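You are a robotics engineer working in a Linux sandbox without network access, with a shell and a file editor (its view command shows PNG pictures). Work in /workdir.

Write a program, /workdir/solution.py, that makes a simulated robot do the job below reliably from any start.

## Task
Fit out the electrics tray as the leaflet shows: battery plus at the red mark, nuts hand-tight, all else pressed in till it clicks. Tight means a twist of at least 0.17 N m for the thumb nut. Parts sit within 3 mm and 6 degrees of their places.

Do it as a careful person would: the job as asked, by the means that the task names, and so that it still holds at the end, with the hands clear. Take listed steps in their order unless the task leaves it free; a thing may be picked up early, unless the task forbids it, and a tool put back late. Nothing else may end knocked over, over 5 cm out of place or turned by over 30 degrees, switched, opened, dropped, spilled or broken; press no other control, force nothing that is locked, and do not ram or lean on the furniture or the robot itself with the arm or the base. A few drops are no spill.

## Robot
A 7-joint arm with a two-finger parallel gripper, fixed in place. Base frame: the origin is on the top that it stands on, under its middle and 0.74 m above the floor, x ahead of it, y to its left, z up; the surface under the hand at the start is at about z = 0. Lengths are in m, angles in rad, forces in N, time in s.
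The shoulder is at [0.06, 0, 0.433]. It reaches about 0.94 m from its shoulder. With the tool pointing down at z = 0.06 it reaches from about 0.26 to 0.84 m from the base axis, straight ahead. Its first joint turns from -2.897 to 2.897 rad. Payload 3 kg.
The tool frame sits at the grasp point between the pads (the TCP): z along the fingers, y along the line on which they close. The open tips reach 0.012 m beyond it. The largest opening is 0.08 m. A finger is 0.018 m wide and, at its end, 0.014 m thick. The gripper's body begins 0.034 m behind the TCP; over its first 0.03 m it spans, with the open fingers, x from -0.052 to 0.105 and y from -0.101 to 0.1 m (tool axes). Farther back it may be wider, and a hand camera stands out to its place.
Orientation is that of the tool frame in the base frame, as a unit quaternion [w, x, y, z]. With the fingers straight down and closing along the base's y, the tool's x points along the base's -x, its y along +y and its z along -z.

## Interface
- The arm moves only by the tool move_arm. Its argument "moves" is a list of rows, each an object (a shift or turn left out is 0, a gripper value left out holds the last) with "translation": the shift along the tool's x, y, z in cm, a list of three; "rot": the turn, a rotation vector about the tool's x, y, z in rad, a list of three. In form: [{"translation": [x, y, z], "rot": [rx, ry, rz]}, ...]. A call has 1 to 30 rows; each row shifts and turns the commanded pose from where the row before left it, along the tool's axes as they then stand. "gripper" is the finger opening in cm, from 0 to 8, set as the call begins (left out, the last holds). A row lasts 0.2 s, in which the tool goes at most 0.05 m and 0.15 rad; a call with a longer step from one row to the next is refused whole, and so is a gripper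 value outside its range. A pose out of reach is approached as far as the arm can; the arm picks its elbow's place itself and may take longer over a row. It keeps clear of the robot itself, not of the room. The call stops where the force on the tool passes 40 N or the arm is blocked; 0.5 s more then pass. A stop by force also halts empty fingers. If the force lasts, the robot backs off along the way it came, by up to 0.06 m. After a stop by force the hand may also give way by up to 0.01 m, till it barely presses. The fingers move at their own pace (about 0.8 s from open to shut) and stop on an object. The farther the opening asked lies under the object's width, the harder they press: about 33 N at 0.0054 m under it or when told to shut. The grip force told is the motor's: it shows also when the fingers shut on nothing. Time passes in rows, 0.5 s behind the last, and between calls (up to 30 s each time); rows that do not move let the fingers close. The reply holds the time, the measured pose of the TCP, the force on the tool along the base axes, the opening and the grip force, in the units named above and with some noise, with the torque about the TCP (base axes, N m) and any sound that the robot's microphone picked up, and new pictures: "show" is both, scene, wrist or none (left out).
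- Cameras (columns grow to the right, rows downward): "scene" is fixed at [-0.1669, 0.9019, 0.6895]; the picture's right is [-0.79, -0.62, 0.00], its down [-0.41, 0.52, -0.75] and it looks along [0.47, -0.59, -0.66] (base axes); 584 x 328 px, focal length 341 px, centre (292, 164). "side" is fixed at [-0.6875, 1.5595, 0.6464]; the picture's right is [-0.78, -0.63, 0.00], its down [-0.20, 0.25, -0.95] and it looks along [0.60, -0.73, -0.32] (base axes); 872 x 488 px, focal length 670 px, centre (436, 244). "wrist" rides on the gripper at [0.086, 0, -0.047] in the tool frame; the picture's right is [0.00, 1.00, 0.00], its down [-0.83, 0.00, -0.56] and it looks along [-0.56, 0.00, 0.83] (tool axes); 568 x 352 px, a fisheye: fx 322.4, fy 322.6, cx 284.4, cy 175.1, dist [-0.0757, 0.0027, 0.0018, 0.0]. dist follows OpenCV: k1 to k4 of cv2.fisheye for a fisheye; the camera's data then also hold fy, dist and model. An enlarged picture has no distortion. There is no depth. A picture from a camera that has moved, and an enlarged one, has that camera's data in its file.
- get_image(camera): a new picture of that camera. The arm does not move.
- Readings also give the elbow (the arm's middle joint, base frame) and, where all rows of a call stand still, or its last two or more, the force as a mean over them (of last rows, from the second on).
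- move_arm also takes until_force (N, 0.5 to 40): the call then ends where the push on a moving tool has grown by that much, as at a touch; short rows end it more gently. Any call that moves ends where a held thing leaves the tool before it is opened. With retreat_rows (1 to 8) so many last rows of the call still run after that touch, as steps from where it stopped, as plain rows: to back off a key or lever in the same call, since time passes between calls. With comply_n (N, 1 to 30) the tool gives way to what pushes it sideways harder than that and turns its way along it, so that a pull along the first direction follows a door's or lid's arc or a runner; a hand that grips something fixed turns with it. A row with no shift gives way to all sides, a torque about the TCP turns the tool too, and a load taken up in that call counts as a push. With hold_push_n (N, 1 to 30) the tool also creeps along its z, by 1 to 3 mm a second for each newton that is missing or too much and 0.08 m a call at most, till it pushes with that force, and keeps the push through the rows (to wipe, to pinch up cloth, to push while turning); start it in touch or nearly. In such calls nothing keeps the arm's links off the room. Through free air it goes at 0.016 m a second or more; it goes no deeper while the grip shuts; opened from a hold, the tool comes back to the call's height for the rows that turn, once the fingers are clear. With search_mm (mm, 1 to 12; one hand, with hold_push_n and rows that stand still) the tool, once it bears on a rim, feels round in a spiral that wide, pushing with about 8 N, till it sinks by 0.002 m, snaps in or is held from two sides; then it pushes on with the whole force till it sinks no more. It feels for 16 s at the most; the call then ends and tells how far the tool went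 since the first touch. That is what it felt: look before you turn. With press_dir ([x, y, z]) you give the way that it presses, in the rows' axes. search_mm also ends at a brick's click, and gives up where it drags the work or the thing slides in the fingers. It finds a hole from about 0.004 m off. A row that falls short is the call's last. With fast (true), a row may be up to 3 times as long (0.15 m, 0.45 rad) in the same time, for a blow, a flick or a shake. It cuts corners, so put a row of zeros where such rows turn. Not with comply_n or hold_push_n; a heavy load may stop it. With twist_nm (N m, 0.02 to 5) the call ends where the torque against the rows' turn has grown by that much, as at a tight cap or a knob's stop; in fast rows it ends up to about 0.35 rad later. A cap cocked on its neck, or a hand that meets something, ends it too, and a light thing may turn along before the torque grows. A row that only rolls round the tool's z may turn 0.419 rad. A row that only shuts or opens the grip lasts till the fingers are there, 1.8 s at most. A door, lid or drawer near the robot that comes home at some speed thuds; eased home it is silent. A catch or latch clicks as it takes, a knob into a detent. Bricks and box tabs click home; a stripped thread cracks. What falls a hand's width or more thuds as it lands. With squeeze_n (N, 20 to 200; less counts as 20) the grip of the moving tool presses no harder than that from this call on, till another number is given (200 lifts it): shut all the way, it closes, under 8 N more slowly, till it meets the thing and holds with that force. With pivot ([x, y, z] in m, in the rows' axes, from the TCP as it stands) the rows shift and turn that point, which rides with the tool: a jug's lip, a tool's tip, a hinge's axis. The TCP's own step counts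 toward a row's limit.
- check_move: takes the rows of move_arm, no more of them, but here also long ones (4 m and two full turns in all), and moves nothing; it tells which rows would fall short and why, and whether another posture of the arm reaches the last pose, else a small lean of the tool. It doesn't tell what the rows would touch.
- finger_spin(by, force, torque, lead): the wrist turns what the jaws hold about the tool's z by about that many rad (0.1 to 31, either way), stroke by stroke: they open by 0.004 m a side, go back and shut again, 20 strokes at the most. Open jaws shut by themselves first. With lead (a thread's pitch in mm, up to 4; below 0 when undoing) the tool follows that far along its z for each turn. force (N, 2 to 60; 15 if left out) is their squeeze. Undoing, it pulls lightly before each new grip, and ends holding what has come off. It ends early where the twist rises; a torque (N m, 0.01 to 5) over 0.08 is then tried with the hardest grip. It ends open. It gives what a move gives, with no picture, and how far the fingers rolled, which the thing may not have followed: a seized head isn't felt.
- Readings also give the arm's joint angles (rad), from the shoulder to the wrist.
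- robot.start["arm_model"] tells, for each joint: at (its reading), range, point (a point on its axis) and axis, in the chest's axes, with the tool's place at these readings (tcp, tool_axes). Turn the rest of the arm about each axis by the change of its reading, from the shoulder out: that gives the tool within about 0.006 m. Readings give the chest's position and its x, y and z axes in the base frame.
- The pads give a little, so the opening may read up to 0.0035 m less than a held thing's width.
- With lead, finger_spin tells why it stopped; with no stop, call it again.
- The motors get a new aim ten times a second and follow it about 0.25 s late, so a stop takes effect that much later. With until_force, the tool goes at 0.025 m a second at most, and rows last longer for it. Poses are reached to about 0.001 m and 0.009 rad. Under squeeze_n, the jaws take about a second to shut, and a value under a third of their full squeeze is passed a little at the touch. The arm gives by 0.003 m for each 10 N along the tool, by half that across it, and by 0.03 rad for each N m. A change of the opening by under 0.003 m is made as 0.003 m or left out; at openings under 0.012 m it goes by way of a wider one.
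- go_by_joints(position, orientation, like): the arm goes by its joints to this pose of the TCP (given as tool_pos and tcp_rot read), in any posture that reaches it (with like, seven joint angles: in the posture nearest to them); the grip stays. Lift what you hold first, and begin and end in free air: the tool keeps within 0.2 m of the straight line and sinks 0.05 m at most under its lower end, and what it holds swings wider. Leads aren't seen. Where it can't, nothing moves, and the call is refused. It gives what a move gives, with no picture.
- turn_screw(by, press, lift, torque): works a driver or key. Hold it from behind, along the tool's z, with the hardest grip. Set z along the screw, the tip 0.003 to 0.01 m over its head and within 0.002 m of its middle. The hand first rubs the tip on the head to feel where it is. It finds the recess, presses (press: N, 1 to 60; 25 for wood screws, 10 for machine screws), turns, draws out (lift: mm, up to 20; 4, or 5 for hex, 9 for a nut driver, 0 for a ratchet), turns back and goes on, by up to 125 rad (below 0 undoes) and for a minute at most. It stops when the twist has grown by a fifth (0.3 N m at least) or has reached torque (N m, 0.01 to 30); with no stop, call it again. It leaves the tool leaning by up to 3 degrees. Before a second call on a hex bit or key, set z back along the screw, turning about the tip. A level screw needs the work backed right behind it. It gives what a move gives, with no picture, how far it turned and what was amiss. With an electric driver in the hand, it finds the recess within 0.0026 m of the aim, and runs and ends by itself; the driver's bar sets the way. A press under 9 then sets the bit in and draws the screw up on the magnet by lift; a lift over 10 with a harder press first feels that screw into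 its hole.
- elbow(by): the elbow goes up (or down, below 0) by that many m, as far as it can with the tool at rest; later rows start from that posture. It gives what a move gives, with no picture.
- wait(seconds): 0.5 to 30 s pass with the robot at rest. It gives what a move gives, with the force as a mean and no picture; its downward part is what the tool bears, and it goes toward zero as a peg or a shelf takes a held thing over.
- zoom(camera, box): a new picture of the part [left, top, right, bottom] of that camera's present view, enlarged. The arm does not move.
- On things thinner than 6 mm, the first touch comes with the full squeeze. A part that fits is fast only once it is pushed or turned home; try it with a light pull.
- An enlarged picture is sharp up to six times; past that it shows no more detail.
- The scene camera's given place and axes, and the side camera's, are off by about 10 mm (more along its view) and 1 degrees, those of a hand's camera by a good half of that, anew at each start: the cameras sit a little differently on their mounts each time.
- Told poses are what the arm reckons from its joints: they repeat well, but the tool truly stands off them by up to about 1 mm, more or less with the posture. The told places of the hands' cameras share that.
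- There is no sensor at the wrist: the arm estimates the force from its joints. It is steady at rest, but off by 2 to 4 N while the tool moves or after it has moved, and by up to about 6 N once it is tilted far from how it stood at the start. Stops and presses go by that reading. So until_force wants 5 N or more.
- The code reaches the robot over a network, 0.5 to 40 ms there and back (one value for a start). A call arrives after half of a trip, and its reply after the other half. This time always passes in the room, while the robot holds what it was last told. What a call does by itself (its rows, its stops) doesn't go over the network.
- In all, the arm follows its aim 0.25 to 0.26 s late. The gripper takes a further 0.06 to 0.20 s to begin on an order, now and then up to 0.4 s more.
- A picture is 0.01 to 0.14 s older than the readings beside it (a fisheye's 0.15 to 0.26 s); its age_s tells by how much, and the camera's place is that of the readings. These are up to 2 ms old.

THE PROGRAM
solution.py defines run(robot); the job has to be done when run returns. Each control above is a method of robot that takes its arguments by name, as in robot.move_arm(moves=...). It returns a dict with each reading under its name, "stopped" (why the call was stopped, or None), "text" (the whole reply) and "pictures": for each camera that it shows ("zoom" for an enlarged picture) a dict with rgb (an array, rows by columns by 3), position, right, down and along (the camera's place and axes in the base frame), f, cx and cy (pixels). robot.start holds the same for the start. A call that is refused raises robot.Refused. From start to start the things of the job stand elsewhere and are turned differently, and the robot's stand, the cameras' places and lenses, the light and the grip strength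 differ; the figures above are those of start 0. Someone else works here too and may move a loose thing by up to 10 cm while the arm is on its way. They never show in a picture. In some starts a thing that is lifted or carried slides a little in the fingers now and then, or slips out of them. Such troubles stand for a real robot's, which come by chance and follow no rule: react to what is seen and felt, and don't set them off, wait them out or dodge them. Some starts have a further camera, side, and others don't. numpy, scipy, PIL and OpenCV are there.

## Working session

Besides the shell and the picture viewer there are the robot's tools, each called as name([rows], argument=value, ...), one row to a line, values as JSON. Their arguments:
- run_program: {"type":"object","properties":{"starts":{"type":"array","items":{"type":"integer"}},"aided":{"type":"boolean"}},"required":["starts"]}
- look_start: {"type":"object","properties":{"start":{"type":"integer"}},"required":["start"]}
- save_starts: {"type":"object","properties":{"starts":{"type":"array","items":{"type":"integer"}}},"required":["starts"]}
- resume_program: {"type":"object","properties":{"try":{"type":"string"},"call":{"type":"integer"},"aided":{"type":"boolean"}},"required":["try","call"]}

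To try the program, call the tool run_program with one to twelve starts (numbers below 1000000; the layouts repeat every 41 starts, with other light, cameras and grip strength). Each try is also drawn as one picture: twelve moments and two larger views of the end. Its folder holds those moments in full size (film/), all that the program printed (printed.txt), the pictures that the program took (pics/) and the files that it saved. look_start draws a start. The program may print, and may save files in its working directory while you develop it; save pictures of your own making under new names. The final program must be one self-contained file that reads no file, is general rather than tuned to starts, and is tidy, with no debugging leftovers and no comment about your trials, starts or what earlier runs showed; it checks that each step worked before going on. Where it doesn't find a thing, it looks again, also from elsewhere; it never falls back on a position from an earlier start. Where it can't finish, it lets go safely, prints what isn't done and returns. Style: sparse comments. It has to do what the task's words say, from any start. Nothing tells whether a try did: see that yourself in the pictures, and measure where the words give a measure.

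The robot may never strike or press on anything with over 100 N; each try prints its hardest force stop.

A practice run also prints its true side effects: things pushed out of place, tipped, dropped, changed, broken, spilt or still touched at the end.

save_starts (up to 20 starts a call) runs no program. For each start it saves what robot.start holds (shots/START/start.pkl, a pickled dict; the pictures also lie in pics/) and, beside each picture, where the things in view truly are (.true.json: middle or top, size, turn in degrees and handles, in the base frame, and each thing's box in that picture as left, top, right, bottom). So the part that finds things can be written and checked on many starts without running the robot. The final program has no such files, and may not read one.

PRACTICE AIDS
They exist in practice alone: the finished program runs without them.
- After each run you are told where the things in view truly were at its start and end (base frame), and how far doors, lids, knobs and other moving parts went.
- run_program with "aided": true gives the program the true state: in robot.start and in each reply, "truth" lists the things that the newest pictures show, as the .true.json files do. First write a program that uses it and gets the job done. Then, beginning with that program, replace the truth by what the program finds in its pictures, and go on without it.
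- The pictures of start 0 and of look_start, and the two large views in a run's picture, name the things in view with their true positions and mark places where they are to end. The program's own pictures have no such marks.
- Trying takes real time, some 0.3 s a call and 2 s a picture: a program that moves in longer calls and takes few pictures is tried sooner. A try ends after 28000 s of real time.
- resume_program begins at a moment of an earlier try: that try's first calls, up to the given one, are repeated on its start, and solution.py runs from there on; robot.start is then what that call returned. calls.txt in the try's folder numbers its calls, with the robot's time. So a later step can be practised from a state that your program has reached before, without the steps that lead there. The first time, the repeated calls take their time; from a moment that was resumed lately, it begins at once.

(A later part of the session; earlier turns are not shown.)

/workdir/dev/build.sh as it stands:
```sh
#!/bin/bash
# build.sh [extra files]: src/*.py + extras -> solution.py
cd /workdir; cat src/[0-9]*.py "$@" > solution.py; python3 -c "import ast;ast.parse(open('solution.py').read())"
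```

```bash
cd /workdir; cat src/20_arm.py src/40_bench.py; cat dev/x.py; cat dev/resume.py; cat src/90_run.py
```

```text
# ---------------------------------------------------------------- the arm

TIP = 12.0
GIVE = np.array([0.15, 0.15, 0.3])
HAND = (Boxes.span((-21, 21), (-102, 102), (-70, -35))
        + Boxes.span((-31, 31), (-102, 102), (-118, -70))
        + Boxes.span((-46, 46), (-46, 46), (-165, -112))
        + Boxes.span((-54.5, -20), (-22, 22), (-87, -48.7))
        + Boxes(pose((92.5, 0, -69), rot(1, -0.598)), (13.5, 16, 12.8))
        + Boxes(pose((55, 0, -90), rot(1, -0.45)), (36, 14, 11)))


@functools.lru_cache(4096)
def fingers(shut, opening):
    """The room that the fingers take up between two openings; the tips come first."""
    a, b = shut / 2, opening / 2
    boxes = Boxes()
    for x, inner, outer, z in ((9, 0, 14, (-9, TIP)), (10, 2, 21, (-20, -9)), (10.5, 4, 27, (-36, -20))):
        for side in (-1, 1):
            boxes += Boxes.span((-x, x), (side * (a + inner), side * (b + outer)), z)
    return boxes


def tool(yaw, tilt=0.0):
    """Fingers down; a positive tilt lifts the camera."""
    return rot(2, yaw) @ rot(1, tilt) @ DOWN


def rows_of(move, step):
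    """The rows that make a move in a straight line."""
    twist = spin_of(move[:3, :3])
    n = int(max(1, np.ceil(norm(move[:3, 3]) / step), np.ceil(norm(twist) / 0.145)))
    return [{'translation': (spin(-twist * i / n) @ move[:3, 3] / n / 10).tolist(), 'rot': (twist / n).tolist()}
            for i in range(n)]


class Joints:
    UPPER = np.array([82.5, 0, 316])
    FORE = np.array([-82.5, 0, 384])
    WRIST = np.array([-88.0, 0, 207])

    def __init__(self, start):
        self.lo, self.hi = np.transpose(start['arm_model']['range'])
        self.shoulder = np.array(start['chest position']) * 1000 + (60, 0, 0)

    def chain(self, q):
        q = np.moveaxis(np.asarray(q, float), -1, 0)
        R3 = rot(2, q[0]) @ rot(1, q[1]) @ rot(2, q[2])
        R4 = R3 @ rot(1, q[3])
        R6 = R4 @ rot(2, q[4]) @ rot(1, q[5])
        elbow = self.shoulder + R3 @ self.UPPER
        wrist = elbow + R4 @ self.FORE
        return elbow, wrist, R4, R6, pose(wrist + R6 @ self.WRIST, R6 @ rot(2, q[6]))

    def forward(self, q):
        return self.chain(q)[-1]

    def balls(self, q):
        """Spheres round the forearm and the wrist."""
        elbow, wrist, R4, R6, _ = self.chain(q)
        centres = [elbow] + [wrist - R4[..., 2] * d for d in (300, 220, 150, 80)]
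        centres += [wrist + R6 @ v for v in ((0, -45, 0), (0, 45, 0), (-88, 0, 0), (-88, 0, -35))]
        return np.stack(centres, -2), np.array([85, 70, 68, 78, 88, 60, 60, 55, 50])

    def postures(self, T):
        """All joint settings that reach T, sampled along the last joint."""
        q7 = np.linspace(self.lo[6], self.hi[6], 360)
        R6 = T[:3, :3] @ rot(2, -q7)
        v = T[:3, 3] - R6 @ self.WRIST - self.shoulder
        a, b = norm(self.UPPER), norm(self.FORE)
        with np.errstate(invalid='ignore'):
            q4 = np.arccos(((v * v).sum(1) - a * a - b * b) / (2 * a * b))
            q4 += np.arccos(self.UPPER @ self.FORE / a / b)
            w = rot(1, -q4) @ self.UPPER + self.FORE
            v6 = np.einsum('nji,nj->ni', R6, v)
            q5 = np.arcsin(-v6[:, 1] / w[:, 0])
        q5 = np.stack([q5, np.sign(q5) * PI - q5])
        q6 = (np.arctan2(w[:, 0] * np.cos(q5), w[:, 2]) - np.arctan2(v6[:, 0], v6[:, 2]) + 2) % (2 * PI) - 2
        R3 = R6 @ rot(1, -q6) @ rot(2, -q5) @ rot(1, -q4)
        k = np.array([1, -1])[:, None, None]
        q = np.stack(np.broadcast_arrays(
            np.arctan2(k * R3[..., 1, 2], k * R3[..., 0, 2]), k * np.arccos(np.clip(R3[..., 2, 2], -1, 1)),
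            np.arctan2(k * R3[..., 2, 1], -k * R3[..., 2, 0]), q4, q5, q6, q7), -1).reshape(-1, 7)
        return q[self.slack(q) > 0.04]

    def slack(self, q):
        return np.minimum(q - self.lo, self.hi - q).min(-1)

    def strain(self, q):
        tight = np.maximum(0.25 - np.minimum(q - self.lo, self.hi - q), 0)
        flipped = np.maximum(abs(q[..., 4]) - 1.4, 0) * np.clip((0.45 - q[..., 5]) / 0.3, 0, 1)
        return (0.3 * q[..., 2] ** 2 + (np.sin(q[..., 1]) * np.sin(q[..., 2])) ** 2 + 0.06 * q[..., 4] ** 2
                + 20 * (tight ** 2).sum(-1) + 4 * np.maximum(0.8 - q[..., 3], 0) + 8 * flipped)

    def follow(self, q, T):
        """The posture that the arm slides into from q on a short straight way to T."""
        q = np.array(q, float)
        for _ in range(25):
            F = self.forward(q + np.r_[np.zeros((1, 7)), 1e-4 * np.eye(7)])
            F = np.r_[F, T[None]]
            d = np.c_[(F[1:, :3, 3] - F[0, :3, 3]) / 300, spin_of(F[1:, :3, :3] @ F[0, :3, :3].T)]
            J, error = d[:7].T / 1e-4, d[7]
            if norm(error) < 3e-4:
                return q
            step = J.T @ np.linalg.solve(J @ J.T + 1e-4 * np.eye(6), error)
            q += step * min(1, 0.2 / abs(step).max())
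        return None


class Arm:
    """The robot's controls, with poses in the board's frame."""

    def __init__(self, robot):
        self.robot = robot
        self.joints = Joints(robot.start)
        self.base = np.eye(4)
        self.sounds = []
        self.read(robot.start)
        self.aim = self.told

    @property
    def clicked(self):
        return any('snap' in sound or 'click' in sound for sound in self.sounds)

    @property
    def lost(self):
        return 'left the tool' in self.text

    def read(self, reply):
        w, x, y, z = reply['tcp_rot']
        self.told = pose(np.array(reply['tool_pos']) * 1000, Rotation.from_quat([x, y, z, w]).as_matrix())
        self.q = np.array(reply['joint angles'])
        self.width = reply['grip_width'] * 1000
        self.force = np.array(reply['ft_force'])
        self.torque = reply['wrist_torque'][2]
        self.text = reply['text']
        self.stopped = bool(reply['stopped']) or 'commanded pose' in self.text
        if self.stopped:
            self.aim = self.told
        self.sounds += [line[6:] for line in self.text.split('\n') if line.startswith('heard:')]

    @property
    def T(self):
        return self.base @ self.told

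    @property
    def goal(self):
        return self.base @ self.aim

    def line(self, T, step=40.0, **options):
        """Moves straight to T and tells whether it got there without a stop."""
        rows = rows_of(inv(self.goal) @ T, step)
        for first in range(0, len(rows), 30):
            self.read(self.robot.move_arm(moves=rows[first:first + 30], **options))
            if self.stopped or 'fell short' in self.text:
                self.aim = self.told
                return False
        self.aim = inv(self.base) @ T
        if 'hold_push_n' in options or norm(self.aim[:3, 3] - self.told[:3, 3]) > 14:
            self.aim = self.told
            return False
        R = self.told[:3, :3]
        held_to = shifted(self.told, -R @ (self.force @ R * GIVE))
        if norm(held_to[:3, 3] - self.aim[:3, 3]) > 3:  # near its own body the robot cuts a move short unasked
            self.aim = held_to
        return True

    def nudge(self, by, step=40.0, **options):
        return self.line(shifted(self.goal, by), step, **options)

    def feel(self, T, force=6.0, step=1.5):
        """Moves to T till something is in the way; returns how far it is left short."""
        for _ in range(4):
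            before = self.T[:3, 3]
            if self.line(T, step, until_force=force):
                return 0.0
            short = norm(T[:3, 3] - self.T[:3, 3])
            if short < 2.5 or norm(self.T[:3, 3] - before) < 1.2 or not self.stopped or self.lost:
                break
        return short

    def approach(self, T, way, gap):
        """Comes to gap short of T in stages that take out the arm's own error; returns the pose to aim for."""
        bias = np.zeros(6)
        for far in gap + np.array([6, 3.5, 1.5, 0]):
            if self.feel(moved(shifted(T, way * far), bias), 7, 4) > 1.5:
                return None
            miss = T[:3, 3] - self.T[:3, 3]
            miss = np.r_[miss - way * (miss @ way), spin_of(T[:3, :3] @ self.T[:3, :3].T)]
            if norm(miss[:3]) < 0.35 and norm(miss[3:]) < 0.006:
                break
            bias += 0.8 * miss
        return moved(T, bias)

    def rub(self, path):
        """Follows a way given by poses while pressing down."""
        rows = sum([rows_of(move, 6.5) for move in inv(path[:-1]) @ path[1:]], [{}] * 3)
        for first in range(0, len(rows), 30):
            self.read(self.robot.move_arm(moves=rows[first:first + 30], hold_push_n=7, press_dir=(-self.T[2, :3]).tolist()))
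            if self.stopped or 'fell short' in self.text:
                break
        self.aim = self.told

    def grip(self, opening):
        self.read(self.robot.move_arm(moves=[{}], gripper=float(np.clip(opening, 0, 80)) / 10))

    def twirl(self, angle):
        """Screws down what is between the fingers; returns how far they rolled and whether it turned hard."""
        reply = self.robot.finger_spin(by=angle, force=60, torque=0.25, lead=1)
        self.read(reply)
        self.aim = self.told
        return reply['fingers rolled'], 'the twist at the wrist rose' in self.text or 'too hard' in self.text

    def twist(self):
        """The torque that the shut fingers meet as they roll on a little further."""
        opening, torques = self.width, []
        self.line(self.goal @ pose(R=rot(2, -0.4)))
        self.grip(0)
        for _ in range(10):
            self.line(self.goal @ pose(R=rot(2, 0.04)))
            torques.append(self.torque)
        self.grip(opening)
        return np.median(torques[1:])

    def rest(self, seconds=0.5):
        self.read(self.robot.wait(seconds=seconds))

    def swing(self, q, T=None):
        """Goes by the joints; tells whether the robot took that way."""
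        target = self.joints.forward(q) if T is None else inv(self.base) @ T
        x, y, z, w = Rotation.from_matrix(target[:3, :3]).as_quat().tolist()
        try:
            self.read(self.robot.go_by_joints(position=(target[:3, 3] / 1000).tolist(), orientation=[w, x, y, z],
                                              like=np.asarray(q).tolist()))
        except self.robot.Refused:
            return False
        self.aim = target
        if self.stopped or norm(target[:3, 3] - self.told[:3, 3]) > 6:
            self.aim = self.told
            raise Trouble('the arm was stopped on its way')
        return True


# ---------------------------------------------------------------- the bench

BOARD_TOP, PLATE_TOP = 9.0, 25.0
FUSE_SOCKETS = [(-108 + 20 * i, -48, 12.1, 26.1, 35) for i in range(6)]
SOCKETS = FUSE_SOCKETS + [(-100, 4, 37.2, 31.2, 40.6), (-35, 4, 37.2, 31.2, 40.6),
                          (95, -40, 29.1, 29.1, 37), (95, 58, 37.1, 21.1, 37)]
ROUND_SOCKET = (30, 4, 36, 40.5)
STUDS = [(-115, 67), (25, 67)]
STUD_TOP = 131.0
LABELS = [(x, -77, 16.5, 12.6) for x, *_ in FUSE_SOCKETS] + [(-120, 42, 22.4, 22.4)]
HOLDERS = ([(180 + 31 * i, -10, 13.8, 28, 18.2) for i in range(6)]
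           + [(190, 50, 39.8, 33.8, 22.7), (255, 50, 39.8, 33.8, 22.7), (205, 115, 39.8, 23.8, 17), (300, 115, 32, 32, 17)])
ROUND_HOLDER = (320, 50, 38, 22.7)
RESTS = [(x, 40, 5.7, 30, 15.5) for x in (-310, -220)]
POCKETS = ([(*holder[:4], BOARD_TOP) for holder in HOLDERS[6:]] + [(*socket[:4], PLATE_TOP) for socket in SOCKETS[6:]]
           + [(*ROUND_HOLDER[:3], 0, BOARD_TOP), (*ROUND_SOCKET[:3], 0, PLATE_TOP)])
RAIL = (0, 156, 719.5, 7.7, 19.4)


def walls(x, y, w, d, top, foot, thick=3.0):
    boxes = Boxes()
    for s in (-0.5, 0.5):
        boxes += Boxes.block(thick, d, (foot, top), x + s * (w - thick), y)
        boxes += Boxes.block(w, thick, (foot, top), x, y + s * (d - thick))
    return boxes


def round_wall(x, y, d, top, foot):
    R = rot(2, around(12))
    return Boxes(pose(R[:, :, 0] * (d / 2 - 1.5) + (x, y, (top + foot) / 2), R), [(1.5, d / 7.5, (top - foot) / 2)] * 12)


GROUND = (Boxes.span((-570, 600), (-400, 445), (-40, 0))
          + Boxes.span((-360, 360), (-110, 160), (-5, BOARD_TOP))
          + Boxes.block(290, 200, (0, 18)) + Boxes.block(280, 190, (0, PLATE_TOP)))
NESTS = sum([walls(*s, PLATE_TOP) for s in SOCKETS] + [walls(*h, BOARD_TOP) for h in HOLDERS]
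            + [Boxes.block(6, 30, (PLATE_TOP, 33), -58 + s, -48) for s in (-61, 61)]
            + [Boxes.block(w, d, (0, top), x, y) for x, y, w, d, top in RESTS + [RAIL]],
            walls(-45, 58, 122, 47, 49, PLATE_TOP)
            + round_wall(*ROUND_SOCKET, PLATE_TOP) + round_wall(*ROUND_HOLDER, BOARD_TOP))
FITTINGS = sum([Boxes.block(6, 6, (PLATE_TOP, STUD_TOP), *s) for s in STUDS], NESTS)
ROOM = Boxes.span((-900, 900), (440, 600), (0, 1500)) + Boxes.span((600, 1100), (-360, 440), (0, 130))
LEAN = rot(0, -0.524)
LEAFLET = Boxes.span((-213, 213), (0, 60), (-4, 310)).at(pose(R=LEAN))
LEAFLET_ANYWHERE = Boxes.span((-350, 350), (-55, 60), (-4, 320)).at(pose((0, 229, 0), LEAN))
STAND = (Boxes.span((-260, 148), (-135, 220), (66, 102)) + Boxes.drum(220, (98, 250), 40, 0)
         + Boxes.drum(170, (250, 520), 60, 0) + Boxes.block(90, 90, (66, 1200), -170, 170))


def tray_shape(step):
    shape = Shape(step)
    for x, y, w, d, top in SOCKETS:
        shape.box(w, d, (PLATE_TOP, top), x, y)
    x, y, d, top = ROUND_SOCKET
    shape.turned([(d, PLATE_TOP), (d, top)], x, y)
    for x, y, w, d in LABELS:
        shape.patch(w, d, (x, y, PLATE_TOP))
    return shape


def bench_shape():
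    shape = tray_shape(6).box(719.5, 269.3, (0, BOARD_TOP), 0, 25.2, toned=False)
    for x, y, w, d, top in HOLDERS[:-1] + RESTS + [RAIL, (0, 0, 289.7, 199.7, 17.9)]:
        shape.box(w, d, (BOARD_TOP, top), x, y, toned=False)
    return shape


TRAY, ROUGH_TRAY, BENCH = tray_shape(4), tray_shape(9), bench_shape()
TRAY_MIDDLE = np.array([-10, -10, 30.0])
TRAY_CORNERS = np.array(list(itertools.product((-140, 130), (-95, 80), [30.0])))


def white_balance(views):
    bare = np.r_[grid(range(20, 66, 4), range(-85, -35, 4), [PLATE_TOP]), grid(range(60, 130, 4), range(-10, 20, 4), [PLATE_TOP])]
    grey = np.median([np.median(sample(view.rgb, view.project(bare)[:, None])[:, 0], 0) for view in views], 0)
    return (grey[1] / grey).astype(np.float32)


def tray_candidates(view, count=2):
    """Likely poses of the tray in a view from high above, best first."""
    grain = 4.0
    centre = view.on_level(np.array(view.rgb.shape[1::-1]) / 2, 20)[0]
    xs, ys = centre[0] + steps(700, grain), centre[1] + steps(700, grain)
    rgb, valid = view.plan(xs, ys, 30)
    image = tone(rgb.astype(np.float32), 'bright')
    image[~valid] = np.median(image[valid])
    image = cv2.GaussianBlur(image, (0, 0), 1.0)
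    model = np.ones((440, 440), np.float32)
    model[120:320, 75:365] = 0
    x, y, d, _ = ROUND_SOCKET
    cv2.circle(model, (220 + x, 220 + y), 17, 1.6, 3)
    for level, thickness, marks in ((1.6, 3, SOCKETS), (1.3, -1, LABELS)):
        for x, y, w, d, *_ in marks:
            a, b = (np.round(220 + np.array([x, y]) + s * np.array([w - 2, d - 2]) / 2).astype(int) for s in (-1, 1))
            cv2.rectangle(model, tuple(a.tolist()), tuple(b.tolist()), level, thickness)
    model = cv2.GaussianBlur(model, (0, 0), grain)
    X, Y = np.meshgrid(*[steps(184, grain)] * 2)
    found = []
    for yaw in around(120):
        uv = np.stack([X, Y], -1) @ rot(2, yaw)[:2, :2]
        mask = (abs(uv) < (157, 110)).all(-1)
        template = sample(model, uv + 220)
        template = ((template - template[mask].mean()) * mask).astype(np.float32)
        mask = mask.astype(np.float32)
        total, squares = (cv2.matchTemplate(v, mask, cv2.TM_CCORR) for v in (image, image ** 2))
        spread = np.sqrt(np.maximum(squares - total ** 2 / mask.sum(), 0.03 * mask.sum()))
        score = cv2.matchTemplate(image, template, cv2.TM_CCORR) / spread / np.linalg.norm(template)
        i, j = np.unravel_index(score.argmax(), score.shape)
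        found.append((score[i, j], pose((xs[j + len(X) // 2], ys[i + len(X) // 2], 0), rot(2, yaw))))
    best = []
    for score, T in sorted(found, key=lambda item: -item[0]):
        if all(abs(T - other)[:3, :3].max() > 0.3 for _, other in best):
            best.append((score, T))
    return [T for _, T in best[:count]]


def tray_in(view, T, reach=21, blockers=Boxes()):
    """The tray's pose near T in one view, and the share of its edges that the picture confirms."""
    centre = carry(T, [TRAY_MIDDLE])[0]
    patch = Patch(view, centre, 170, 'bright', 0.5, blockers)
    sight = unit(centre - view.eye)
    for slack, far, turn in ((3, reach, 0.06), (1.5, 3, 0.015)):
        poses = np.array([moved(T, np.r_[sight * depth, 0, 0, yaw], TRAY_MIDDLE)
                          for yaw in steps(turn, slack / 150) for depth in steps(far * 0.8, 2 * slack)])
        shifts = grid(steps(far, slack), steps(far, slack), [0])
        scores = patch.sweep(ROUGH_TRAY, poses, shifts, slack)
        i, j = np.unravel_index(scores.argmax(), scores.shape)
        T = shifted(poses[i], shifts[j])
    T = fit(TRAY, [patch], T, [8, 8, 8, 0.02, 0.02, 0.02], (2.5, 1.5, 1, 0.6), TRAY_MIDDLE)
    good, due = support(TRAY, [patch], T)
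    return T, good / max(due, 300)




def leaflet_in(views):
    """The room that the leaflet takes up, by its foot and its sides."""
    shape, foot, side, normal = Shape(8), 210 * EYE[0], 130 * LEAN[:, 2], -LEAN[:, 1]
    for a, b, out in ((-foot, foot, -LEAN[:, 2]), (foot, foot + side, EYE[0]), (-foot, side - foot, -EYE[0])):
        shape.edge(a, b, normal, normal, out, shape.FLAT, True)
    patches = [Patch(view, view.middle, 600, 'bright', 1.0) for view in views]
    poses, shifts = pose((0, 215, 0), rot(2, steps(0.16, 0.02))), grid(steps(160, 4), steps(52, 4), [0])
    scores = sum(patch.sweep(shape, poses, shifts, 4) for patch in patches)
    i, j = np.unravel_index(scores.argmax(), scores.shape)
    T = fit(shape, patches, shifted(poses[i], shifts[j]), [4, 4, 1, 1e-5, 1e-5, 0.02], (5, 3, 2))
    good, due = support(shape, patches, T)
    return LEAFLET.at(T) if good > max(0.55 * due, 150) else LEAFLET_ANYWHERE

LIMIT=900
def EXPERIMENT(F,log,S):
    arm=F.arm
    p=min([p for p in F.parts if p.kind is FUSES[10]],key=lambda p:norm(p.kind.middle(p.T)-(290,124,20)))
    F.inspect(p)
    plan=F.next_step(p,F.steps[0][2])
    arm.grip(F.opening(plan.P, plan.width, plan.way, F.around(p))); F.hover(plan.P); P=F.retarget(plan)
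    arm.line(shifted(P,UP*HOVER),10); F.descend(P,UP,10); op=arm.width; arm.grip(0)
    def st(name): 
        arm.rest(); print(name,(arm.T[:3,3]-P[:3,3]).round(1),np.degrees(spin_of(inv(P)[:3,:3]@arm.T[:3,:3])).round(0),'F',arm.force,'w%.1f'%arm.width,flush=True)
    def pull():
        a=arm.goal; s=arm.feel(shifted(a,UP*10),12,2.5); st(' pull short %.1f'%s)
        if s<3: return True
        arm.line(a); arm.grip(op); arm.line(P); arm.grip(0)
    st('gripped')
    d=unit((np.array([300,115,0])-P[:3,3])*(1,1,0)); e=np.cross(UP,d)
    def turn(axis,ang): return lambda: arm.line(moved(arm.goal,np.r_[0,0,0,axis*ang],(0,0,0)) if 0 else pose(arm.goal[:3,3])@pose(-UP*18)@pose(R=spin(axis*ang))@pose(UP*18)@pose(R=arm.goal[:3,:3]),until_force=25)
    trials=[('none',lambda:0),('inward',lambda:arm.nudge(d*4,1,until_force=20)),('across',lambda:arm.nudge(e*3,1,until_force=20)),
            ('twist',turn(UP,0.35)),('rock+',turn(e,0.3)),('rock-',turn(e,-0.3)),('flop',turn(d,0.35))]
    for name,f in trials:
        f(); st(name)
        if pull(): break
    F.withdraw(); F.glance(p)
# resume.py run call [experiment.py] : builds solution.py that goes on from that call
import sys,pickle,base64,os,glob,zlib,numpy as np
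run,call=sys.argv[1],int(sys.argv[2])
D=pickle.load(open('/workdir/runs/%s/spy.pkl'%run,'rb'))
st=dict([s for s in D['states'] if s['n']<=call+int(os.environ.get('SLACK',0))][-1]); st['call']=call
print('state of call',st['n'],'next',[s['n'] for s in D['states'] if s['n']>call][:2])
if st['n']<call:
    ms=[m for v,m in D['views'] if st['n']<m['n']<=call+int(os.environ.get('SLACK',0))]
    if ms:
        m=ms[-1]; st['world']=m['world']; st['held']=None
        if m.get('held'): st['held']=([i for i,w in enumerate(m['world']) if w[1] is None and w[0]==m['held'][0]][0],m.get('G2',m['held'][1]))
st['lens']=dict(st['lens']); st['lens']['rgb']=np.zeros_like(st['lens']['rgb'])
open('/tmp/state.py','w').write('\nimport pickle,base64,zlib\nSTATE=pickle.loads(zlib.decompress(base64.b64decode(%r)))\n'%base64.b64encode(zlib.compress(pickle.dumps(st))))
os.system('/workdir/dev/build.sh /tmp/state.py %s dev/spy.py'%' '.join(os.path.abspath(a) for a in sys.argv[3:]))


def run(robot):
    fitter = Fitter(robot)
    try:
        fitter.work()
    except (Trouble, robot.Refused) as trouble:
        print('Stopped:', trouble)
    fitter.retire()
    missing = [seat.kind.name for seats in fitter.steps for seat in seats if not seat.part]
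    missing += ['the nuts are not tight'] * (not fitter.tight)
    print('Not done: ' + ', '.join(missing) if missing else 'The tray is fitted out.')
```

```bash
cd /workdir; cat src/62_planner.py; cat dev/spy.py
```

```text
class Seat:
    """A place that takes a part from above. The part is clear of it while its foot is over entry."""

    def __init__(self, kind, x, y, foot, entry):
        self.kind, self.T, self.entry = kind, pose((x, y, foot)), entry
        self.clicks = kind not in (BATTERY, BAR, NUT)
        self.part, self.clicked, self.tries, self.doubts = None, False, 0, 0

    def poses(self, G):
        """For each grip, the poses in which to let go of the part, and their costs."""
        ends = self.T @ pose(R=rot(2, around(24 if self.kind.round else self.kind.fold)))
        tilt = np.arccos(np.clip(-G[:, 2, 2], -1, 1))
        cost = np.where(tilt < 0.8, 4.5 * tilt + 3 * tilt ** 2, np.inf)
        if self.kind is NUT:
            cost = np.where(tilt < 0.1, cost + norm(G[:, :2, 3]), np.inf)
        if self.kind is REGULATOR:  # seen across the fins, one fin is easily taken for the next
            cost = cost + 2.5 * (abs(G[:, 0, 1]) < 0.7)
        return np.broadcast_to(ends, (len(G),) + ends.shape), np.outer(cost, np.ones(len(ends)))

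    def miss(self, T):
        """How far a part at T is from sitting here: sideways, upwards and by turn."""
        d = T[:3, 3] - self.T[:3, 3]
        turns = [angle_between(T[:3, 2], UP)]
        if not self.kind.round:
            turns = [norm(spin_of(rot(2, yaw) @ T[:3, :3])) for yaw in around(self.kind.fold)]
        return norm(d[:2]), d[2], min(turns)

    def takes(self, T):
        """Whether a part at T has entered far enough to be pressed home."""
        aside, _, turn = self.miss(T)
        return aside < 3.5 and T[2, 3] < self.entry - 1 and turn < (0.3 if self.clicks else 0.08)

    def has(self, T):
        aside, above, turn = self.miss(T)
        return aside < 2.5 and above < 2 and turn < 0.12


class Slot(Seat):
    """An empty holder, or a gap between sockets, that keeps a fuse upright while the hand takes a new grip."""

    def poses(self, G):
        yaw, lean, past = grid((0, PI), steps(0.2, 0.1), (0, 3.5)).T
        ends = pose(self.T[:3, 3] + 7 * UP, rot(2, yaw) @ rot(1, lean)) @ pose(-7 * UP)
        P = ends @ G[:, None]
        tips = P[..., 2, 3] + TIP * P[..., 2, 2] - abs(P[..., 2, :2]) @ (9, 24)
        lift = np.maximum(self.entry + 1.2 - past - tips, 0.8)
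        tilt = np.arccos(np.clip(-P[..., 2, 2], -1, 1))
        cost = 0.12 * np.maximum(lift - 2, 0) ** 2 + 15 * lean ** 2 + tilt + 3 * (abs(G[:, None, 1, 1]) < 0.9)
        return shifted(ends, lift[..., None] * UP), np.where((lift < 7) & (tilt < 1.1), cost, np.inf)


class Lever(Seat):
    """Where the blades of a fuse get behind another that lies in a pocket."""

    def __init__(self, kind, trapped):
        T, self.wall = max(levers(trapped.kind, trapped.T), key=lambda item: item[0])[1:]
        super().__init__(kind, 0, 0, 0, T[2, 3] + 15)
        self.T, self.trapped = T, trapped

    def poses(self, G):
        ends, cost = super().poses(G)
        return ends, np.where(abs(G[:, None, 0, 1]) > 0.9, cost, np.inf)

    def arc(self):
        """The way of the blades' tips as they tip the fuse up against the wall."""
        angles = np.linspace(0, 1.5, 8)
        return np.outer(self.wall - 17.5 * np.cos(angles), self.T[:3, 0]) + np.outer(17.5 * np.sin(angles), UP)


def levers(kind, lying):
    """The places behind a fuse that lies in a pocket: how good each is, its pose, and how far ahead the wall is."""
    if kind not in FUSES.values() or lying is None or abs(lying[2, 0]) < 0.6:
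        return []
    middle, found = carry(lying, [9.5 * UP])[0], []
    for x, y, w, d, floor in POCKETS:
        centre, half = np.array([x, y, floor + 0.9]), np.array([w, d or w, 22]) / 2 - 3
        if (abs(middle - centre) < half).all():
            for R in rot(2, around(4) if d else np.arctan2(lying[1, 1], lying[0, 1]) + around(2)):
                wall, side = half @ abs(R[:, :2]) if d else (np.sqrt(half[0] ** 2 - 90), 10.5)
                aside = np.clip((middle - centre) @ R[:, 1], 10.5 - side, side - 10.5)
                back = np.arange(2, 17, 0.25)
                T = pose(centre + aside * R[:, 1] - np.outer(back, R[:, 0]), R)
                gaps = clearance(FUSE_BOXES, T, NESTS + kind.boxes.at(lying)).min(1).clip(None, 1.8)
                i = gaps.argmax()
                hand = T[i] @ pose(26 * UP, tool(around(2) + PI / 2))
                blocked = clearance(HAND, hand, FITTINGS).min(1).max() < 2
                found.append((gaps[i] + 4 * abs(R[:, 0] @ lying[:3, 1]) - 3 * blocked, T[i], back[i] + wall))
    return found


class Part:
    """T is None while the part is lost or held. A sure part can be reached for without a closer look."""

    def __init__(self, kind):
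        self.kind, self.T, self.G, self.seat = kind, None, None, None
        self.sure = False
        self.last = None
        self.moves = self.parks = self.setbacks = self.misses = 0
        self.mirages = Boxes()

    @property
    def trapped(self):
        return bool(levers(self.kind, self.T))

    @property
    def centred(self):
        """The grip as the fingers have it: they have some play on the hand, and go with the part."""
        reach = carry(inv(self.G), self.kind.corners)[:, 1]
        return self.G @ pose(EYE[1] * (reach.max() + reach.min()) / 2)

    def remoteness(self, seat):
        if self.T is None:
            return np.inf
        return norm(self.T[:3, 3] - seat.T[:3, 3]) + 300 * self.setbacks - 900 * (self.moves > 0 or seat.takes(self.T))


class Plan:
    """A pinch (the tool at P, coming from the direction way) and the pose that the part ends in; or a push."""

    def __init__(self, cost=np.inf, **details):
        self.cost, self.goal, self.push, self.path = cost, None, None, None
        self.__dict__.update(details)


def cheaper(*plans):
    return min(plans, key=lambda plan: plan.cost)


def rest_poses(kind, G):
    """For each grip, the ways to set the part on a floor, and how far each is from ready to be fitted.

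    The last three ways are to let go of it just over the floor, so that it topples."""
    ups = np.r_[EYE, -EYE] * np.ones((len(G), 1, 1))
    fuse = kind in FUSES.values()
    left = np.tile((6, 9, 11, 6, 9, np.inf) if fuse else (4, 4, 0, 4, 4, 11.0), (len(G), 1))
    if kind.round:
        ups[:, 0] = unit(np.cross(G[:, :3, 1], UP) + 1e-6 * G[:, :3, 0] * (1, 1, 0))
        ups[:, 3] = -ups[:, 0]
        left[:, [1, 4]] = np.inf
    axis = np.cross(ups, UP) + 1e-9 * EYE[0]
    R = spin((unit(axis) * angle_between(ups, UP)[..., None]).reshape(-1, 3)).reshape(len(G), -1, 3, 3)
    T = pose(R=np.concatenate([R, tool(0, steps(0.6, 0.6)) @ inv(G)[:, None, :3, :3]], 1))
    T = shifted(T, -kind.middle(T) * (1, 1, 0) - kind.lowest(T)[..., None] * UP)
    P = T[:, 6:] @ G[:, None]
    fall = np.maximum(abs(P[..., 2, :3]) @ (9, 0, TIP) + 0.6 - P[..., 2, 3], 0)
    T[:, 6:, 2, 3] += fall
    return T, np.c_[left, np.where(abs(T[:, 6:, 2, 0]) > 0.55, 8 + 0.2 * fall, 14) if fuse else 12 + 0.1 * fall]


def fingertips(point):
    """Poses and openings in which the end of one finger, or of both, bears on a point; and how unsure each is."""
    spots = [(0, x, y, 0) for x in (0, 6, -6, 11, -11) for y in (0, 4, -4, 10, -10, 16, -16)]
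    spots += [(tilt, x, y, 0) for tilt in steps(0.9, 0.3) if tilt for x in steps(4.5, 4.5) for y in steps(10, 2.5)]
    spots += [(0, x, side * y, 28) for x in steps(4, 4) for y in (18, 21, 24) for side in (-1, 1)]
    yaw, tilt, x, y, width = np.array([(yaw, *spot) for yaw in around(24) for spot in spots]).T
    R = tool(yaw, tilt)
    contact = np.c_[x - 9 * np.sign(R[:, 2, 0].round(3)), y, np.full(len(x), TIP)]
    cost = abs(tilt) + (x / np.where(tilt, 4, 10)) ** 2 + np.where(width, 0.8 + (abs(y) - 21) ** 2 / 40, (y / 15) ** 2)
    return pose(point - (R @ contact[..., None])[..., 0], R), width, cost


class Slides:
    """The shifts and turns along the floor that a fingertip can give a part, as cells of a lattice, and their costs."""

    def __init__(self, part, obstacles, strain):
        kind, T = part.kind, part.T
        middle, corners = kind.middle(T), carry(T, kind.corners)
        self.part, self.strain = part, strain
        self.lay_out(middle, 1.68 * (kind.radius < 18))
        self.ends = self.motions @ T
        gaps = clearance(kind.boxes, shifted(self.ends, 1.5 * UP), obstacles + GROUND, 1).min(1)
        self.rough = np.maximum(1 - gaps + min(gaps[self.start], 0), 0)
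        self.rough[(self.rough > 2) | (ground_level(kind.middle(self.ends)) < ground_level(middle))] = np.inf
        self.cells = np.nonzero(self.spread(self.rough, [self.start], [0])[0] < np.inf)[0]
        flat = level_with(kind, T)[1] < 0.12
        tall = np.ptp(corners[:, 2]) > np.delete(np.ptp(kind.corners, axis=0), abs(T[2, :3]).argmax()).min()
        self.try_fingertips(np.r_[middle[:2], corners[:, 2].max()] if flat else corners[corners[:, 2].argmax()], obstacles)
        self.costs += STEP + 1 + 3 * (tall or not flat)

    def lay_out(self, middle, turn):
        line = np.cumsum((2, 2, 2, 3, 3, 3, 4, 4, 5, 5, 6, 6, 7, 7, 8, 8, 8, 8))
        line = np.r_[-line[::-1], 0, line]
        cells = grid(line, line, steps(turn, 0.28))
        i = np.arange(len(cells)).reshape(len(line), len(line), -1)
        pairs = ((i[:-1], i[1:]), (i[:, :-1], i[:, 1:]), (i[..., :-1], i[..., 1:]),
                 (i[:-1, :-1], i[1:, 1:]), (i[1:, :-1], i[:-1, 1:]))
        self.a, self.b = (np.concatenate([side.ravel() for side in sides]) for sides in zip(*pairs))
        self.effort = norm((cells[self.a] - cells[self.b]) / (80, 80, 3))
        self.motions = pose(middle + cells * (1, 1, 0), rot(2, cells[:, 2])) @ pose(-middle)
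        self.start = len(cells) // 2

    def spread(self, rough, sources, costs):
        """The least cost of getting from a source to each cell, and the cell before it on that way."""
        count = len(rough)
        effort = np.r_[self.effort * (1 + rough[self.a] + rough[self.b]), np.add(costs, 1e-6)]
        a, b, keep = np.r_[self.a, sources], np.r_[self.b, [count] * len(sources)], effort < np.inf
        least, before = dijkstra(csr_matrix((effort[keep], (a[keep], b[keep])), (count + 1,) * 2), False, count, True)
        return least[:-1], before

    def try_fingertips(self, point, obstacles):
        P, width, unsure = fingertips(point)
        ways = np.where(P[:, 2, 2, None] > -0.9, -P[:, :3, 2], UP)
        unsure = unsure + passage(P, width, ways, obstacles, spare=0)
        self.costs, self.choice, self.tips = np.full(len(self.ends), np.inf), np.zeros(len(self.ends), int), []
        for _ in range(8):
            i, cost = cheapest(unsure, [lambda i: self.strain(P[i], ways[i])], 14)
            if i is None or (len(self.tips) > 1 and (self.costs[self.cells] < cost + 3).mean() > 0.5):
                break
            tight = np.full(len(self.ends), np.inf)
            tight[self.cells] = passage(self.motions[self.cells] @ P[i], width[i], UP, obstacles, length=0, spare=0)
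            costs, before = self.spread(tight + self.rough, [self.start], [cost])
            self.choice[costs < self.costs], self.costs = len(self.tips), np.minimum(self.costs, costs)
            self.tips.append((P[i], ways[i], width[i], before))
            unsure[(abs(P - P[i])[:, :3] < (0.3, 0.3, 0.25, 5)).all((1, 2))] = np.inf
            unsure += 0.6 * (abs(P[:, :3, 1] @ P[i, :3, 1]) > 0.97)

    def some(self, count, limit=np.inf):
        """An even sample of the cells, of those under a cost if one is given."""
        return np.random.default_rng(0).permutation(self.cells[self.costs[self.cells] <= limit])[:count]

    def plan(self, cell):
        (P, way, width, before), cells = self.tips[self.choice[cell]], [cell]
        while cells[0] != self.start:
            cells.insert(0, before[cells[0]])
        path = self.motions[cells] @ P
        return Plan(self.costs[cell] + max(self.strain(path[-1]) - 1, 0), part=self.part, P=P, way=way, width=width, path=path)


class Planner(Station):
    """Works out the next step for a part. Its goal is the seat, a slot, or a floor (None)."""

    def __init__(self, robot):
        super().__init__(robot)
        self.parts = []
        self.strains, self.slots = {}, {}
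        self.failed = np.zeros((0, 4, 4))

    def boxes(self, *without):
        return sum([p.kind.boxes.at(p.T) for p in self.parts if p.T is not None and p not in without], Boxes())

    def obstacles(self):
        return self.fixed + self.loose + self.boxes()

    def around(self, *without):
        return self.furniture + self.boxes(*without)

    def shun(self, P):
        self.failed = np.r_[self.failed, P[None]]

    def strain(self, P, way=UP):
        """The cost of a pose of the tool: for the arm's posture, and for being like one that has failed."""
        key = (*np.round(P[:3, 3] / 20), *np.round(P[:3, 1:3].ravel() * 14), *np.round(way * 3))
        if key not in self.strains:
            self.strains[key] = self.posture(P, [shifted(P, way * HOVER)], self.fixed)[1]
        unlike = (self.failed - P)[:, :3] / (0.5, 0.5, 0.5, 8)
        return self.strains[key] + 4 * np.exp(-(unlike ** 2).sum((1, 2))).sum()

    def good_slots(self, part, seat):
        """The best free slots for a fuse, each with the cost of going on from there to the seat."""
        if (part, seat) not in self.slots:
            found, tilts = [], np.tile(steps(0.6, 0.6), 2)
            for slot in (Slot(part.kind, *place) for place in SLOTS):
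                if self.boxes().distance(slot.T[:3, 3] + 10 * UP).min(initial=99) > 6:
                    P = pose(slot.T[:3, 3] + 25 * UP, tool(around(2).repeat(3), tilts))
                    entering = min(passage(P, 19, UP, self.around(part)) + [self.strain(T) for T in P] + 4 * (tilts == 0))
                    onward = self.pinch(part, slot.T, seat, limit=12, goals=[seat]).cost if entering < 9 else np.inf
                    loose = slot.T[2, 3] == PLATE_TOP
                    onward += 2.5 * (loose and isinstance(seat, Lever)) * (1 + 3 * part.parks)
                    found.append((entering + onward + 0.7 * loose, slot, onward))
            found.sort(key=lambda item: item[0])
            found = [(slot, onward) for cost, slot, onward in found if cost < np.inf]
            self.slots[part, seat] = found[:3] + [item for item in found[3:] if item[0].entry != found[0][0].entry][:1]
        return self.slots[part, seat]

    def goals(self, part, seat):
        """The goals that lead towards the seat, and what is left to do after each."""
        slots = self.good_slots(part, seat) if seat and part.kind in FUSES.values() else []
        least = min([onward for _, onward in slots], default=0)
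        slots = {slot: STEP + onward - least + part.parks for slot, onward in slots}
        return {**({seat: 3 - max(least, 3)} if seat else {}), **slots, None: 0}

    def goal_costs(self, part, goal, G, without=()):
        """The part's end poses for each grip; their first costs; and the slower costs of room and of the arm's strain."""
        if goal:
< truncated lines 287-431 >
...          + np.maximum(abs(reach - 520) - 180, 0) / 20)

    def drag(self, part, seat, without=(), limit=25.0):
        """The best slide to where the part can be pinched, or at least towards such a place."""
        obstacles, best = self.around(part, *without), Plan(limit)
        slides = Slides(part, obstacles, self.strain)
        if slides.costs.min() < limit:
            cells = np.unique(np.r_[slides.some(900), slides.some(600, limit), slides.start])
            left = 8 * slides.spread(slides.rough / 4, cells, self.cramp(part, slides.ends[cells], obstacles) / 8)[0]
            rank = 0.6 * slides.costs + left
            rank[slides.start] = np.inf
            for _ in range(4):
                k = rank.argmin()
                move = slides.plan(k) if rank[k] < np.inf else Plan()
                if move.cost < best.cost:
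                    onward = self.pinch(part, slides.ends[k], seat, without, min(best.cost - move.cost, 15), skew=False).cost
                    move.cost += min(onward, 17 + rank[k] / 10 if left[k] < left[slides.start] - 0.3 else np.inf)
                    best = cheaper(best, move)
                rank[(abs(slides.ends - slides.ends[k])[:, :3] < (0.5, 0.5, 0.5, 15)).all((1, 2))] = np.inf
        return best if best.cost < limit else Plan()

    def make_way(self, part):
        """A slide that leaves more room for a lever behind a fuse in a pocket, if it needs that."""
        def merit(T):
            return max((found[0] for found in levers(part.kind, T)), default=-np.inf)

        if merit(part.T) > 4.9:
            return None
        slides = Slides(part, self.around(part), self.strain)
        cells = slides.some(400, 20)
        gains = np.array([merit(T) for T in slides.ends[cells]]) - merit(part.T)
        if gains.max(initial=0) < 0.5:
            return None
        return slides.plan(cells[np.where(gains > 0.5, slides.costs[cells] - 4 * gains, np.inf).argmin()])

    def next_step(self, part, seat, depth=0):
        """What to do next to get the part to the seat or out of the way: this may be to move another part."""
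        best = self.pinch(part, part.T, seat)
        if best.cost < 10 + 2 * part.moves:
            return best
        if depth < 2:
            best = cheaper(best, self.drag(part, seat, limit=min(best.cost, 38)))
        if depth == 0 and best.cost > 16:
            best = cheaper(best, self.shove(part, seat, limit=min(best.cost, 25)))
        sites = [part.kind.middle(part.T)] + ([seat.T[:3, 3]] if seat else [])
        near = [(p.kind.boxes.at(p.T).distance(np.array(sites)).min(), p) for p in self.parts
                if p is not part and p.T is not None and not p.seat]
        near = [p for gap, p in sorted(near, key=lambda item: item[0]) if gap < 130][:5]
        for without in [[p] for p in near] + [near[:n] for n in range(2, len(near) + 1)]:
            limit = min(best.cost, 40) - (STEP + 2) * len(without)
            if depth > 1 or limit < 2 or (len(without) > 1 and best.cost < 20):
                break
            freed = self.pinch(part, part.T, seat, without, limit)
            if depth == 0 and min(best.cost, freed.cost) > 20 and (len(without) == len(near) or without[0] in near[:2]):
                freed = self.shove(part, seat, without, limit)
            if freed.cost < np.inf:
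                plan = self.next_step(without[0], None, depth + 1)
                plan.cost += freed.cost + (STEP + 2) * (len(without) - 1) - 2
                best = cheaper(best, plan)
        return best

    def clearing(self, part):
        """The last resort: to take away the nearest thing, even one that is plugged in."""
        plugs = FUSES.values() if part.kind in FUSES.values() else (RELAY, FLASHER, REGULATOR, IGNITION)
        gaps = {p: p.kind.boxes.at(p.T).distance(carry(part.T, part.kind.corners)).min() for p in self.parts
                if p is not part and p.T is not None and (not p.seat or p.kind in plugs)}
        for other in sorted(gaps, key=gaps.get):
            plan = self.pinch(other, other.T, None) if gaps[other] < 70 else Plan()
            if plan.cost < np.inf:
                return plan
        return Plan()


SLOTS = ([(x + 10, y, PLATE_TOP, top) for x, y, _, _, top in FUSE_SOCKETS[:-1]]
         + [(x, y, BOARD_TOP, top) for x, y, _, _, top in HOLDERS[:6]])


def leaflet():
    """The seats, step by step."""
    def plugs(kinds, sockets):
        return [Seat(kind, x, y, PLATE_TOP, top) for kind, (x, y, *_, top) in zip(kinds, sockets)]

    return [plugs([FUSES[amps] for amps in (5, 10, 15, 10, 20, 30)], FUSE_SOCKETS)[::-1],
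            [Seat(COVER, -58, -48, PLATE_TOP, 44)],
            plugs((RELAY, RELAY, FLASHER), SOCKETS[6:8] + [ROUND_SOCKET]),
            plugs((REGULATOR, IGNITION), SOCKETS[8:]),
            [Seat(BATTERY, -45, 58, PLATE_TOP, 49)],
            [Seat(BAR, -45, 67, 110, STUD_TOP)],
            [Seat(NUT, x, y, 120, STUD_TOP) for x, y in STUDS],
            [Seat(RED_CAP, -85, 49, 111, 119), Seat(BLACK_CAP, -5, 49, 111, 119)]]

import pickle, time, traceback, sys as _sys
_run = run
def run(robot):
    LOG=open('log.txt','w'); S={'t':0,'n':0,'truth':[],'depth':0,'F':None,'views':[],'t0':time.time(),'cpu':time.process_time()}
    np.set_printoptions(precision=1,suppress=True,linewidth=200)
    def log(*a):
        LOG.write('%4d %4.0f %s%s\n'%(S['n'],S['t'],' '*S['depth'],' '.join(str(x) for x in a))); LOG.flush()
    known=('t:','tool_pos','tcp_rot','ft_force','wrist_torque','grip_width','finger_force','joint angles','elbow','chest position','chest axes','joints allow','mean force','stops so far')
    class R:
        Refused=robot.Refused; start=robot.start
        def __getattr__(s,k):
            f=getattr(robot,k)
            def g(**kw):
                try: r=f(**kw)
                except robot.Refused as e: log('!refused',k,str(e)[:150],*([np.round(S['F'].arm.q,2).tolist(),np.round(kw['like'],2).tolist()] if 'like' in kw else [])); raise
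                S['n']+=1
                S['t']=r.get('t',S['t'])
                if r.get('truth'): S['truth']=r['truth']
                if k in('move_arm','go_by_joints','finger_spin'):
                    ex=[l[:130] for l in r['text'].split('\n') if l and not l.startswith(known)]
                    F=S['F']
                    if ex and F: log('.',k[:4],(F.arm.base@np.r_[np.array(r['tool_pos'])*1000,1])[:3],'F',np.array(r['ft_force']),'w%.1f'%(r['grip_width']*1000),[e.replace('the force on the tool changed by as much as was asked','UF').split('; the')[0] for e in ex])
                return r
            return g
    SHORT={'scooter battery':'battery','hold-down bar':'bar','five amp fuse':'5 A fuse','ten amp fuse':'10 A fuse','fifteen amp fuse':'15 A fuse','twenty amp fuse':'20 A fuse','thirty amp fuse':'30 A fuse','thumb nut':'thumb nut','terminal cap':'cap','square relay':'relay','ignition unit':'ignition unit','finned regulator':'regulator','round flasher':'flasher','fuse cover':'fuse cover'}
    def mid(kind,T): return carry(T,[(kind.corners.min(0)+kind.corners.max(0))/2])[0]
    def tru(kind,T):
        F=S['F']; ts=[t for t in S['truth'] if SHORT.get(t['name'])==kind.name.replace('red ','').replace('black ','')]
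        if not ts or T is None: return ''
        B=getattr(F,'true_base',None)
        if B is None:
            b=inv(F.nominal); a=np.round(np.arctan2(b[1,0],b[0,0])/(PI/4))*PI/4
            c=min([(285,280),(235,380),(470,68),(285,380),(285,180),(400,-4),(380,-235),(380,-285),(435,103)],key=lambda c:norm(b[:2,3]-c))
            B=F.true_base=inv(pose((*c,0),rot(2,a)))
        m=mid(kind,T); cs=[carry(B,[np.array(t['centre'])*1000])[0] for t in ts]; i=int(np.argmin(norm(np.array(cs)-m)))
        return 'ERR%s tilt %d/%d'%(m-cs[i],np.degrees(angle_between(T[:3,2],UP)),ts[i]['tilt'])
    def show(x):
        if isinstance(x,Part): return '<%s %s>'%(x.kind.name,None if x.T is None else mid(x.kind,x.T))
        if isinstance(x,Seat): return '[%s %d]'%(x.kind.name,x.T[0,3])
        if isinstance(x,Find): return 'Find(%s z%s %.2f %s) %s'%(mid(x.kind,x.T),x.T[:3,2].round(2).tolist(),x.share,'R' if x.resting else 'free',tru(x.kind,x.T))
        if isinstance(x,Plan):
            if x.cost==np.inf and not hasattr(x,'end'): return 'Plan(none)'
            d=x.__dict__; return 'Plan(%.1f %s)'%(x.cost,' '.join([d['part'].kind.name if 'part' in d else '','P='+show(d['P']) if 'P' in d else '','push%s'%d['push'] if d.get('push') is not None else 'drag->'+show(d['path'][-1]) if d.get('path') is not None else ('%s%d^%.0f'%(type(d['goal']).__name__,d['goal'].T[0,3],d['end'][2,3]-d['goal'].T[2,3]) if d.get('goal') else 'floor'),'w%.0f'%d['width'] if 'width' in d else '','' if d.get('flush',True) else 'SKEW']))
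        if isinstance(x,np.ndarray) and x.shape==(4,4): return '%s/y%d,t%d'%(x[:3,3],np.degrees(np.arctan2(x[1,1],x[0,1]))-90,np.degrees(np.arccos(np.clip(-x[2,2],-1,1)))*np.sign(x[2,0]+1e-9))
        if isinstance(x,(float,np.floating)): return '%.2f'%x
        if isinstance(x,(tuple,)): return '('+','.join(show(y) for y in x)+')'
        if isinstance(x,(list,View,Boxes)): return '_'
        return str(x)
    def wrap(cls,name,before=True):
        f=getattr(cls,name)
        def g(self,*a,**k):
            args=' '.join(show(x) for x in a); t0=time.process_time()
            if before: log(name,args)
            S['depth']+=1
            try: r=f(self,*a,**k)
            except Exception as e: S['depth']-=1; log('!'+name,type(e).__name__,e); raise
            S['depth']-=1; dt=time.process_time()-t0
            if not before or r is not None: log(('=' if before else name+' '+args+' ='),show(r),'(%.0fs cpu)'%dt if dt>3 and not before else '')
            return r
        setattr(cls,name,g)
    for n in 'pick insert park set_down press screw push slide inspect hunt finish recover release review pry'.split(): wrap(Fitter,n)
    for n in 'next_step descend drive locate ending free_spot helper_for make_way clearing'.split(): wrap(Fitter,n,False)
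    wrap(Fitter,'play',False)
    def world(F): return [(p.kind.name,p.T,bool(p.seat),p.sure) for p in F.parts]
    _look=Fitter.look; _hand=Fitter.in_hand; _sighted=Fitter.sighted; _seek=Fitter.seek; _zoom=Fitter.zoom
    def zoom(self,boxes):
        v=_zoom(self,boxes); v.id=len(S['views']); S['views'].append([v,None]); S['views'][-1][1]=dict(n=S['n'],world=world(self),tool=self.arm.T,truth=S['truth'],q=self.arm.q)
        if v.id>14:
            old=S['views'][v.id-14]; old[0]=pack(old[0])
        return v
    def pack(v):
        if isinstance(v,dict): return v
        d=dict(v.__dict__); d['rgb']=cv2.imencode('.jpg',v.rgb,[1,95,cv2.IMWRITE_JPEG_SAMPLING_FACTOR,cv2.IMWRITE_JPEG_SAMPLING_FACTOR_444])[1]; d['valid']=cv2.imencode('.png',v.valid)[1]; d['blockers']=(v.blockers.T,v.blockers.h); return d
    def look(self,*a,**k):
        v=_look(self,*a,**k); d=self.arm.base@inv(self.nominal); m=v.middle
        S['views'][v.id][1].update(tool=self.arm.T,held=self.held and (self.held.kind.name,self.held.G))
        log('view',v.id,v.rgb.shape[:2],'drift',carry(d,[m])[0]-m,'tool',show(self.arm.T)); return v
    _print=print; seen=set()
    def print2(*a):
        t=' '.join(map(str,a))
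        if t not in seen and (len(seen)<6 or 'Setback' not in t): _print(t)
        seen.add(t)
    globals()['print']=print2
    def in_hand(self,view,part,loose=False):
        G=part.G; G2,share=_hand(self,view,part,loose); k=part.kind; D=inv(G2)@G
        S['views'][view.id][1]['G2']=G2
        log('in_hand %.2f'%share,'shift',k.middle(inv(G2))-k.middle(inv(G)),'turn',np.degrees(spin_of(D[:3,:3])),'w%.1f'%self.arm.width,tru(k,self.arm.T@inv(G2))); return G2,share
    def sighted(self,part,views=None,lifts=(0,)):
        T=part.T; S['last']=None; r=_sighted(self,part,views,lifts); f=S['last']
        if f: S['views'][-1][1]['find']=(part.kind.name,f.T)
        log('sighted',part.kind.name if views else '',r,show(f),'HIDDEN' if f and f.hidden else '','moved %.1f'%difference(part.kind,f.T,T) if f else ''); return r
    _refine=refine; _search=search
    def refine2(*a,**k):
        S['last']=_refine(*a,**k); return S['last']
    def search2(*a,**k):
        S['note']=_search(*a,**k); return S['note']
    globals().update(refine=refine2,search=search2)
    def seek(self,part,views,region,least=0.42):
        t0=time.process_time(); S['note']=None; _seek(self,part,views,region,least); log('seek',part.kind.name,show(S['note']).split('ERR')[0],'%.0fs'%(time.process_time()-t0))
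    Fitter.look=look; Fitter.in_hand=in_hand; Fitter.sighted=sighted; Fitter.seek=seek; Fitter.zoom=zoom
    _init=Fitter.__init__
    def init(self,r): _init(self,r); S['F']=self
    Fitter.__init__=init
    _adv=Fitter.advance
    def advance(self,seat):
        if seat is not S.get('seat'): log('######',show(seat),'rss',__import__('resource').getrusage(0).ru_maxrss//1024); S['seat']=seat
        st={k:v for k,v in self.__dict__.items() if k in('mount','correction','gains','nominal','lens')}
        st.update(leaflet=(self.leaflet.T,self.leaflet.h),world=world(self),n=S['n'],base=self.arm.base,start={k:robot.start[k] for k in('arm_model','chest position') if k in robot.start},held=self.held and (self.parts.index(self.held),self.held.G),seats=[self.parts.index(s.part) if s.part else None for s in sum(self.steps,[])],q=self.arm.q,moves=[p.moves for p in self.parts])
        S.setdefault('states',[]).append(st)
        if time.time()-S['t0']>globals().get('LIMIT',4000): raise KeyboardInterrupt
        return _adv(self,seat)
    Fitter.advance=advance
    if 'STATE' in globals():
        st=STATE; S['n']=st['call']
        R.start={**st['start'],**robot.start,'pictures':{'wrist':st['lens']}}
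        def prepare(F):
            for k in('mount','correction','gains','nominal'): setattr(F,k,st[k])
            F.arm.base=F.nominal; F.furnish(Boxes(*st["leaflet"]) if "leaflet" in st else LEAFLET.at(pose((0,229,3)))); F.arm.base=st['base']
            for p,(name,T,seated,sure) in zip(F.parts,st['world']): p.T=T; p.sure=sure; p.last=None if T is None else p.kind.middle(T)
            for s,i in zip(sum(F.steps,[]),st['seats']):
                if i is not None: s.part=F.parts[i]; s.part.seat=s
            if st['held']: F.held=F.parts[st['held'][0]]; F.held.G=st['held'][1]; F.held.T=None; F.load=F.held.kind.boxes.at(inv(F.held.G))
            if 'EXPERIMENT' in globals():
                EXPERIMENT(F,log,S); raise KeyboardInterrupt
        Fitter.prepare=prepare
    if 'HOOK' in globals(): HOOK(S,log)
    try: _run(R())
    except KeyboardInterrupt: pass
    except BaseException: log(traceback.format_exc()); print(traceback.format_exc()[-600:])
    finally:
        print('robot %.0f s, real %.0f s, cpu %.0f s, calls %d, rss %d'%(S['t'],time.time()-S['t0'],time.process_time()-S['cpu'],S['n'],__import__('resource').getrusage(0).ru_maxrss/1024))
        pickle.dump(dict(views=[(pack(v),m) for v,m in S['views']],states=S.get('states',[])),open('spy.pkl','wb'))
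```

```bash
cd /workdir/dev; sed -i 's/,flush=True//' x.py; python3 resume.py 050_start160 55 x.py
```

```text
state of call 55 next [78, 133]
```

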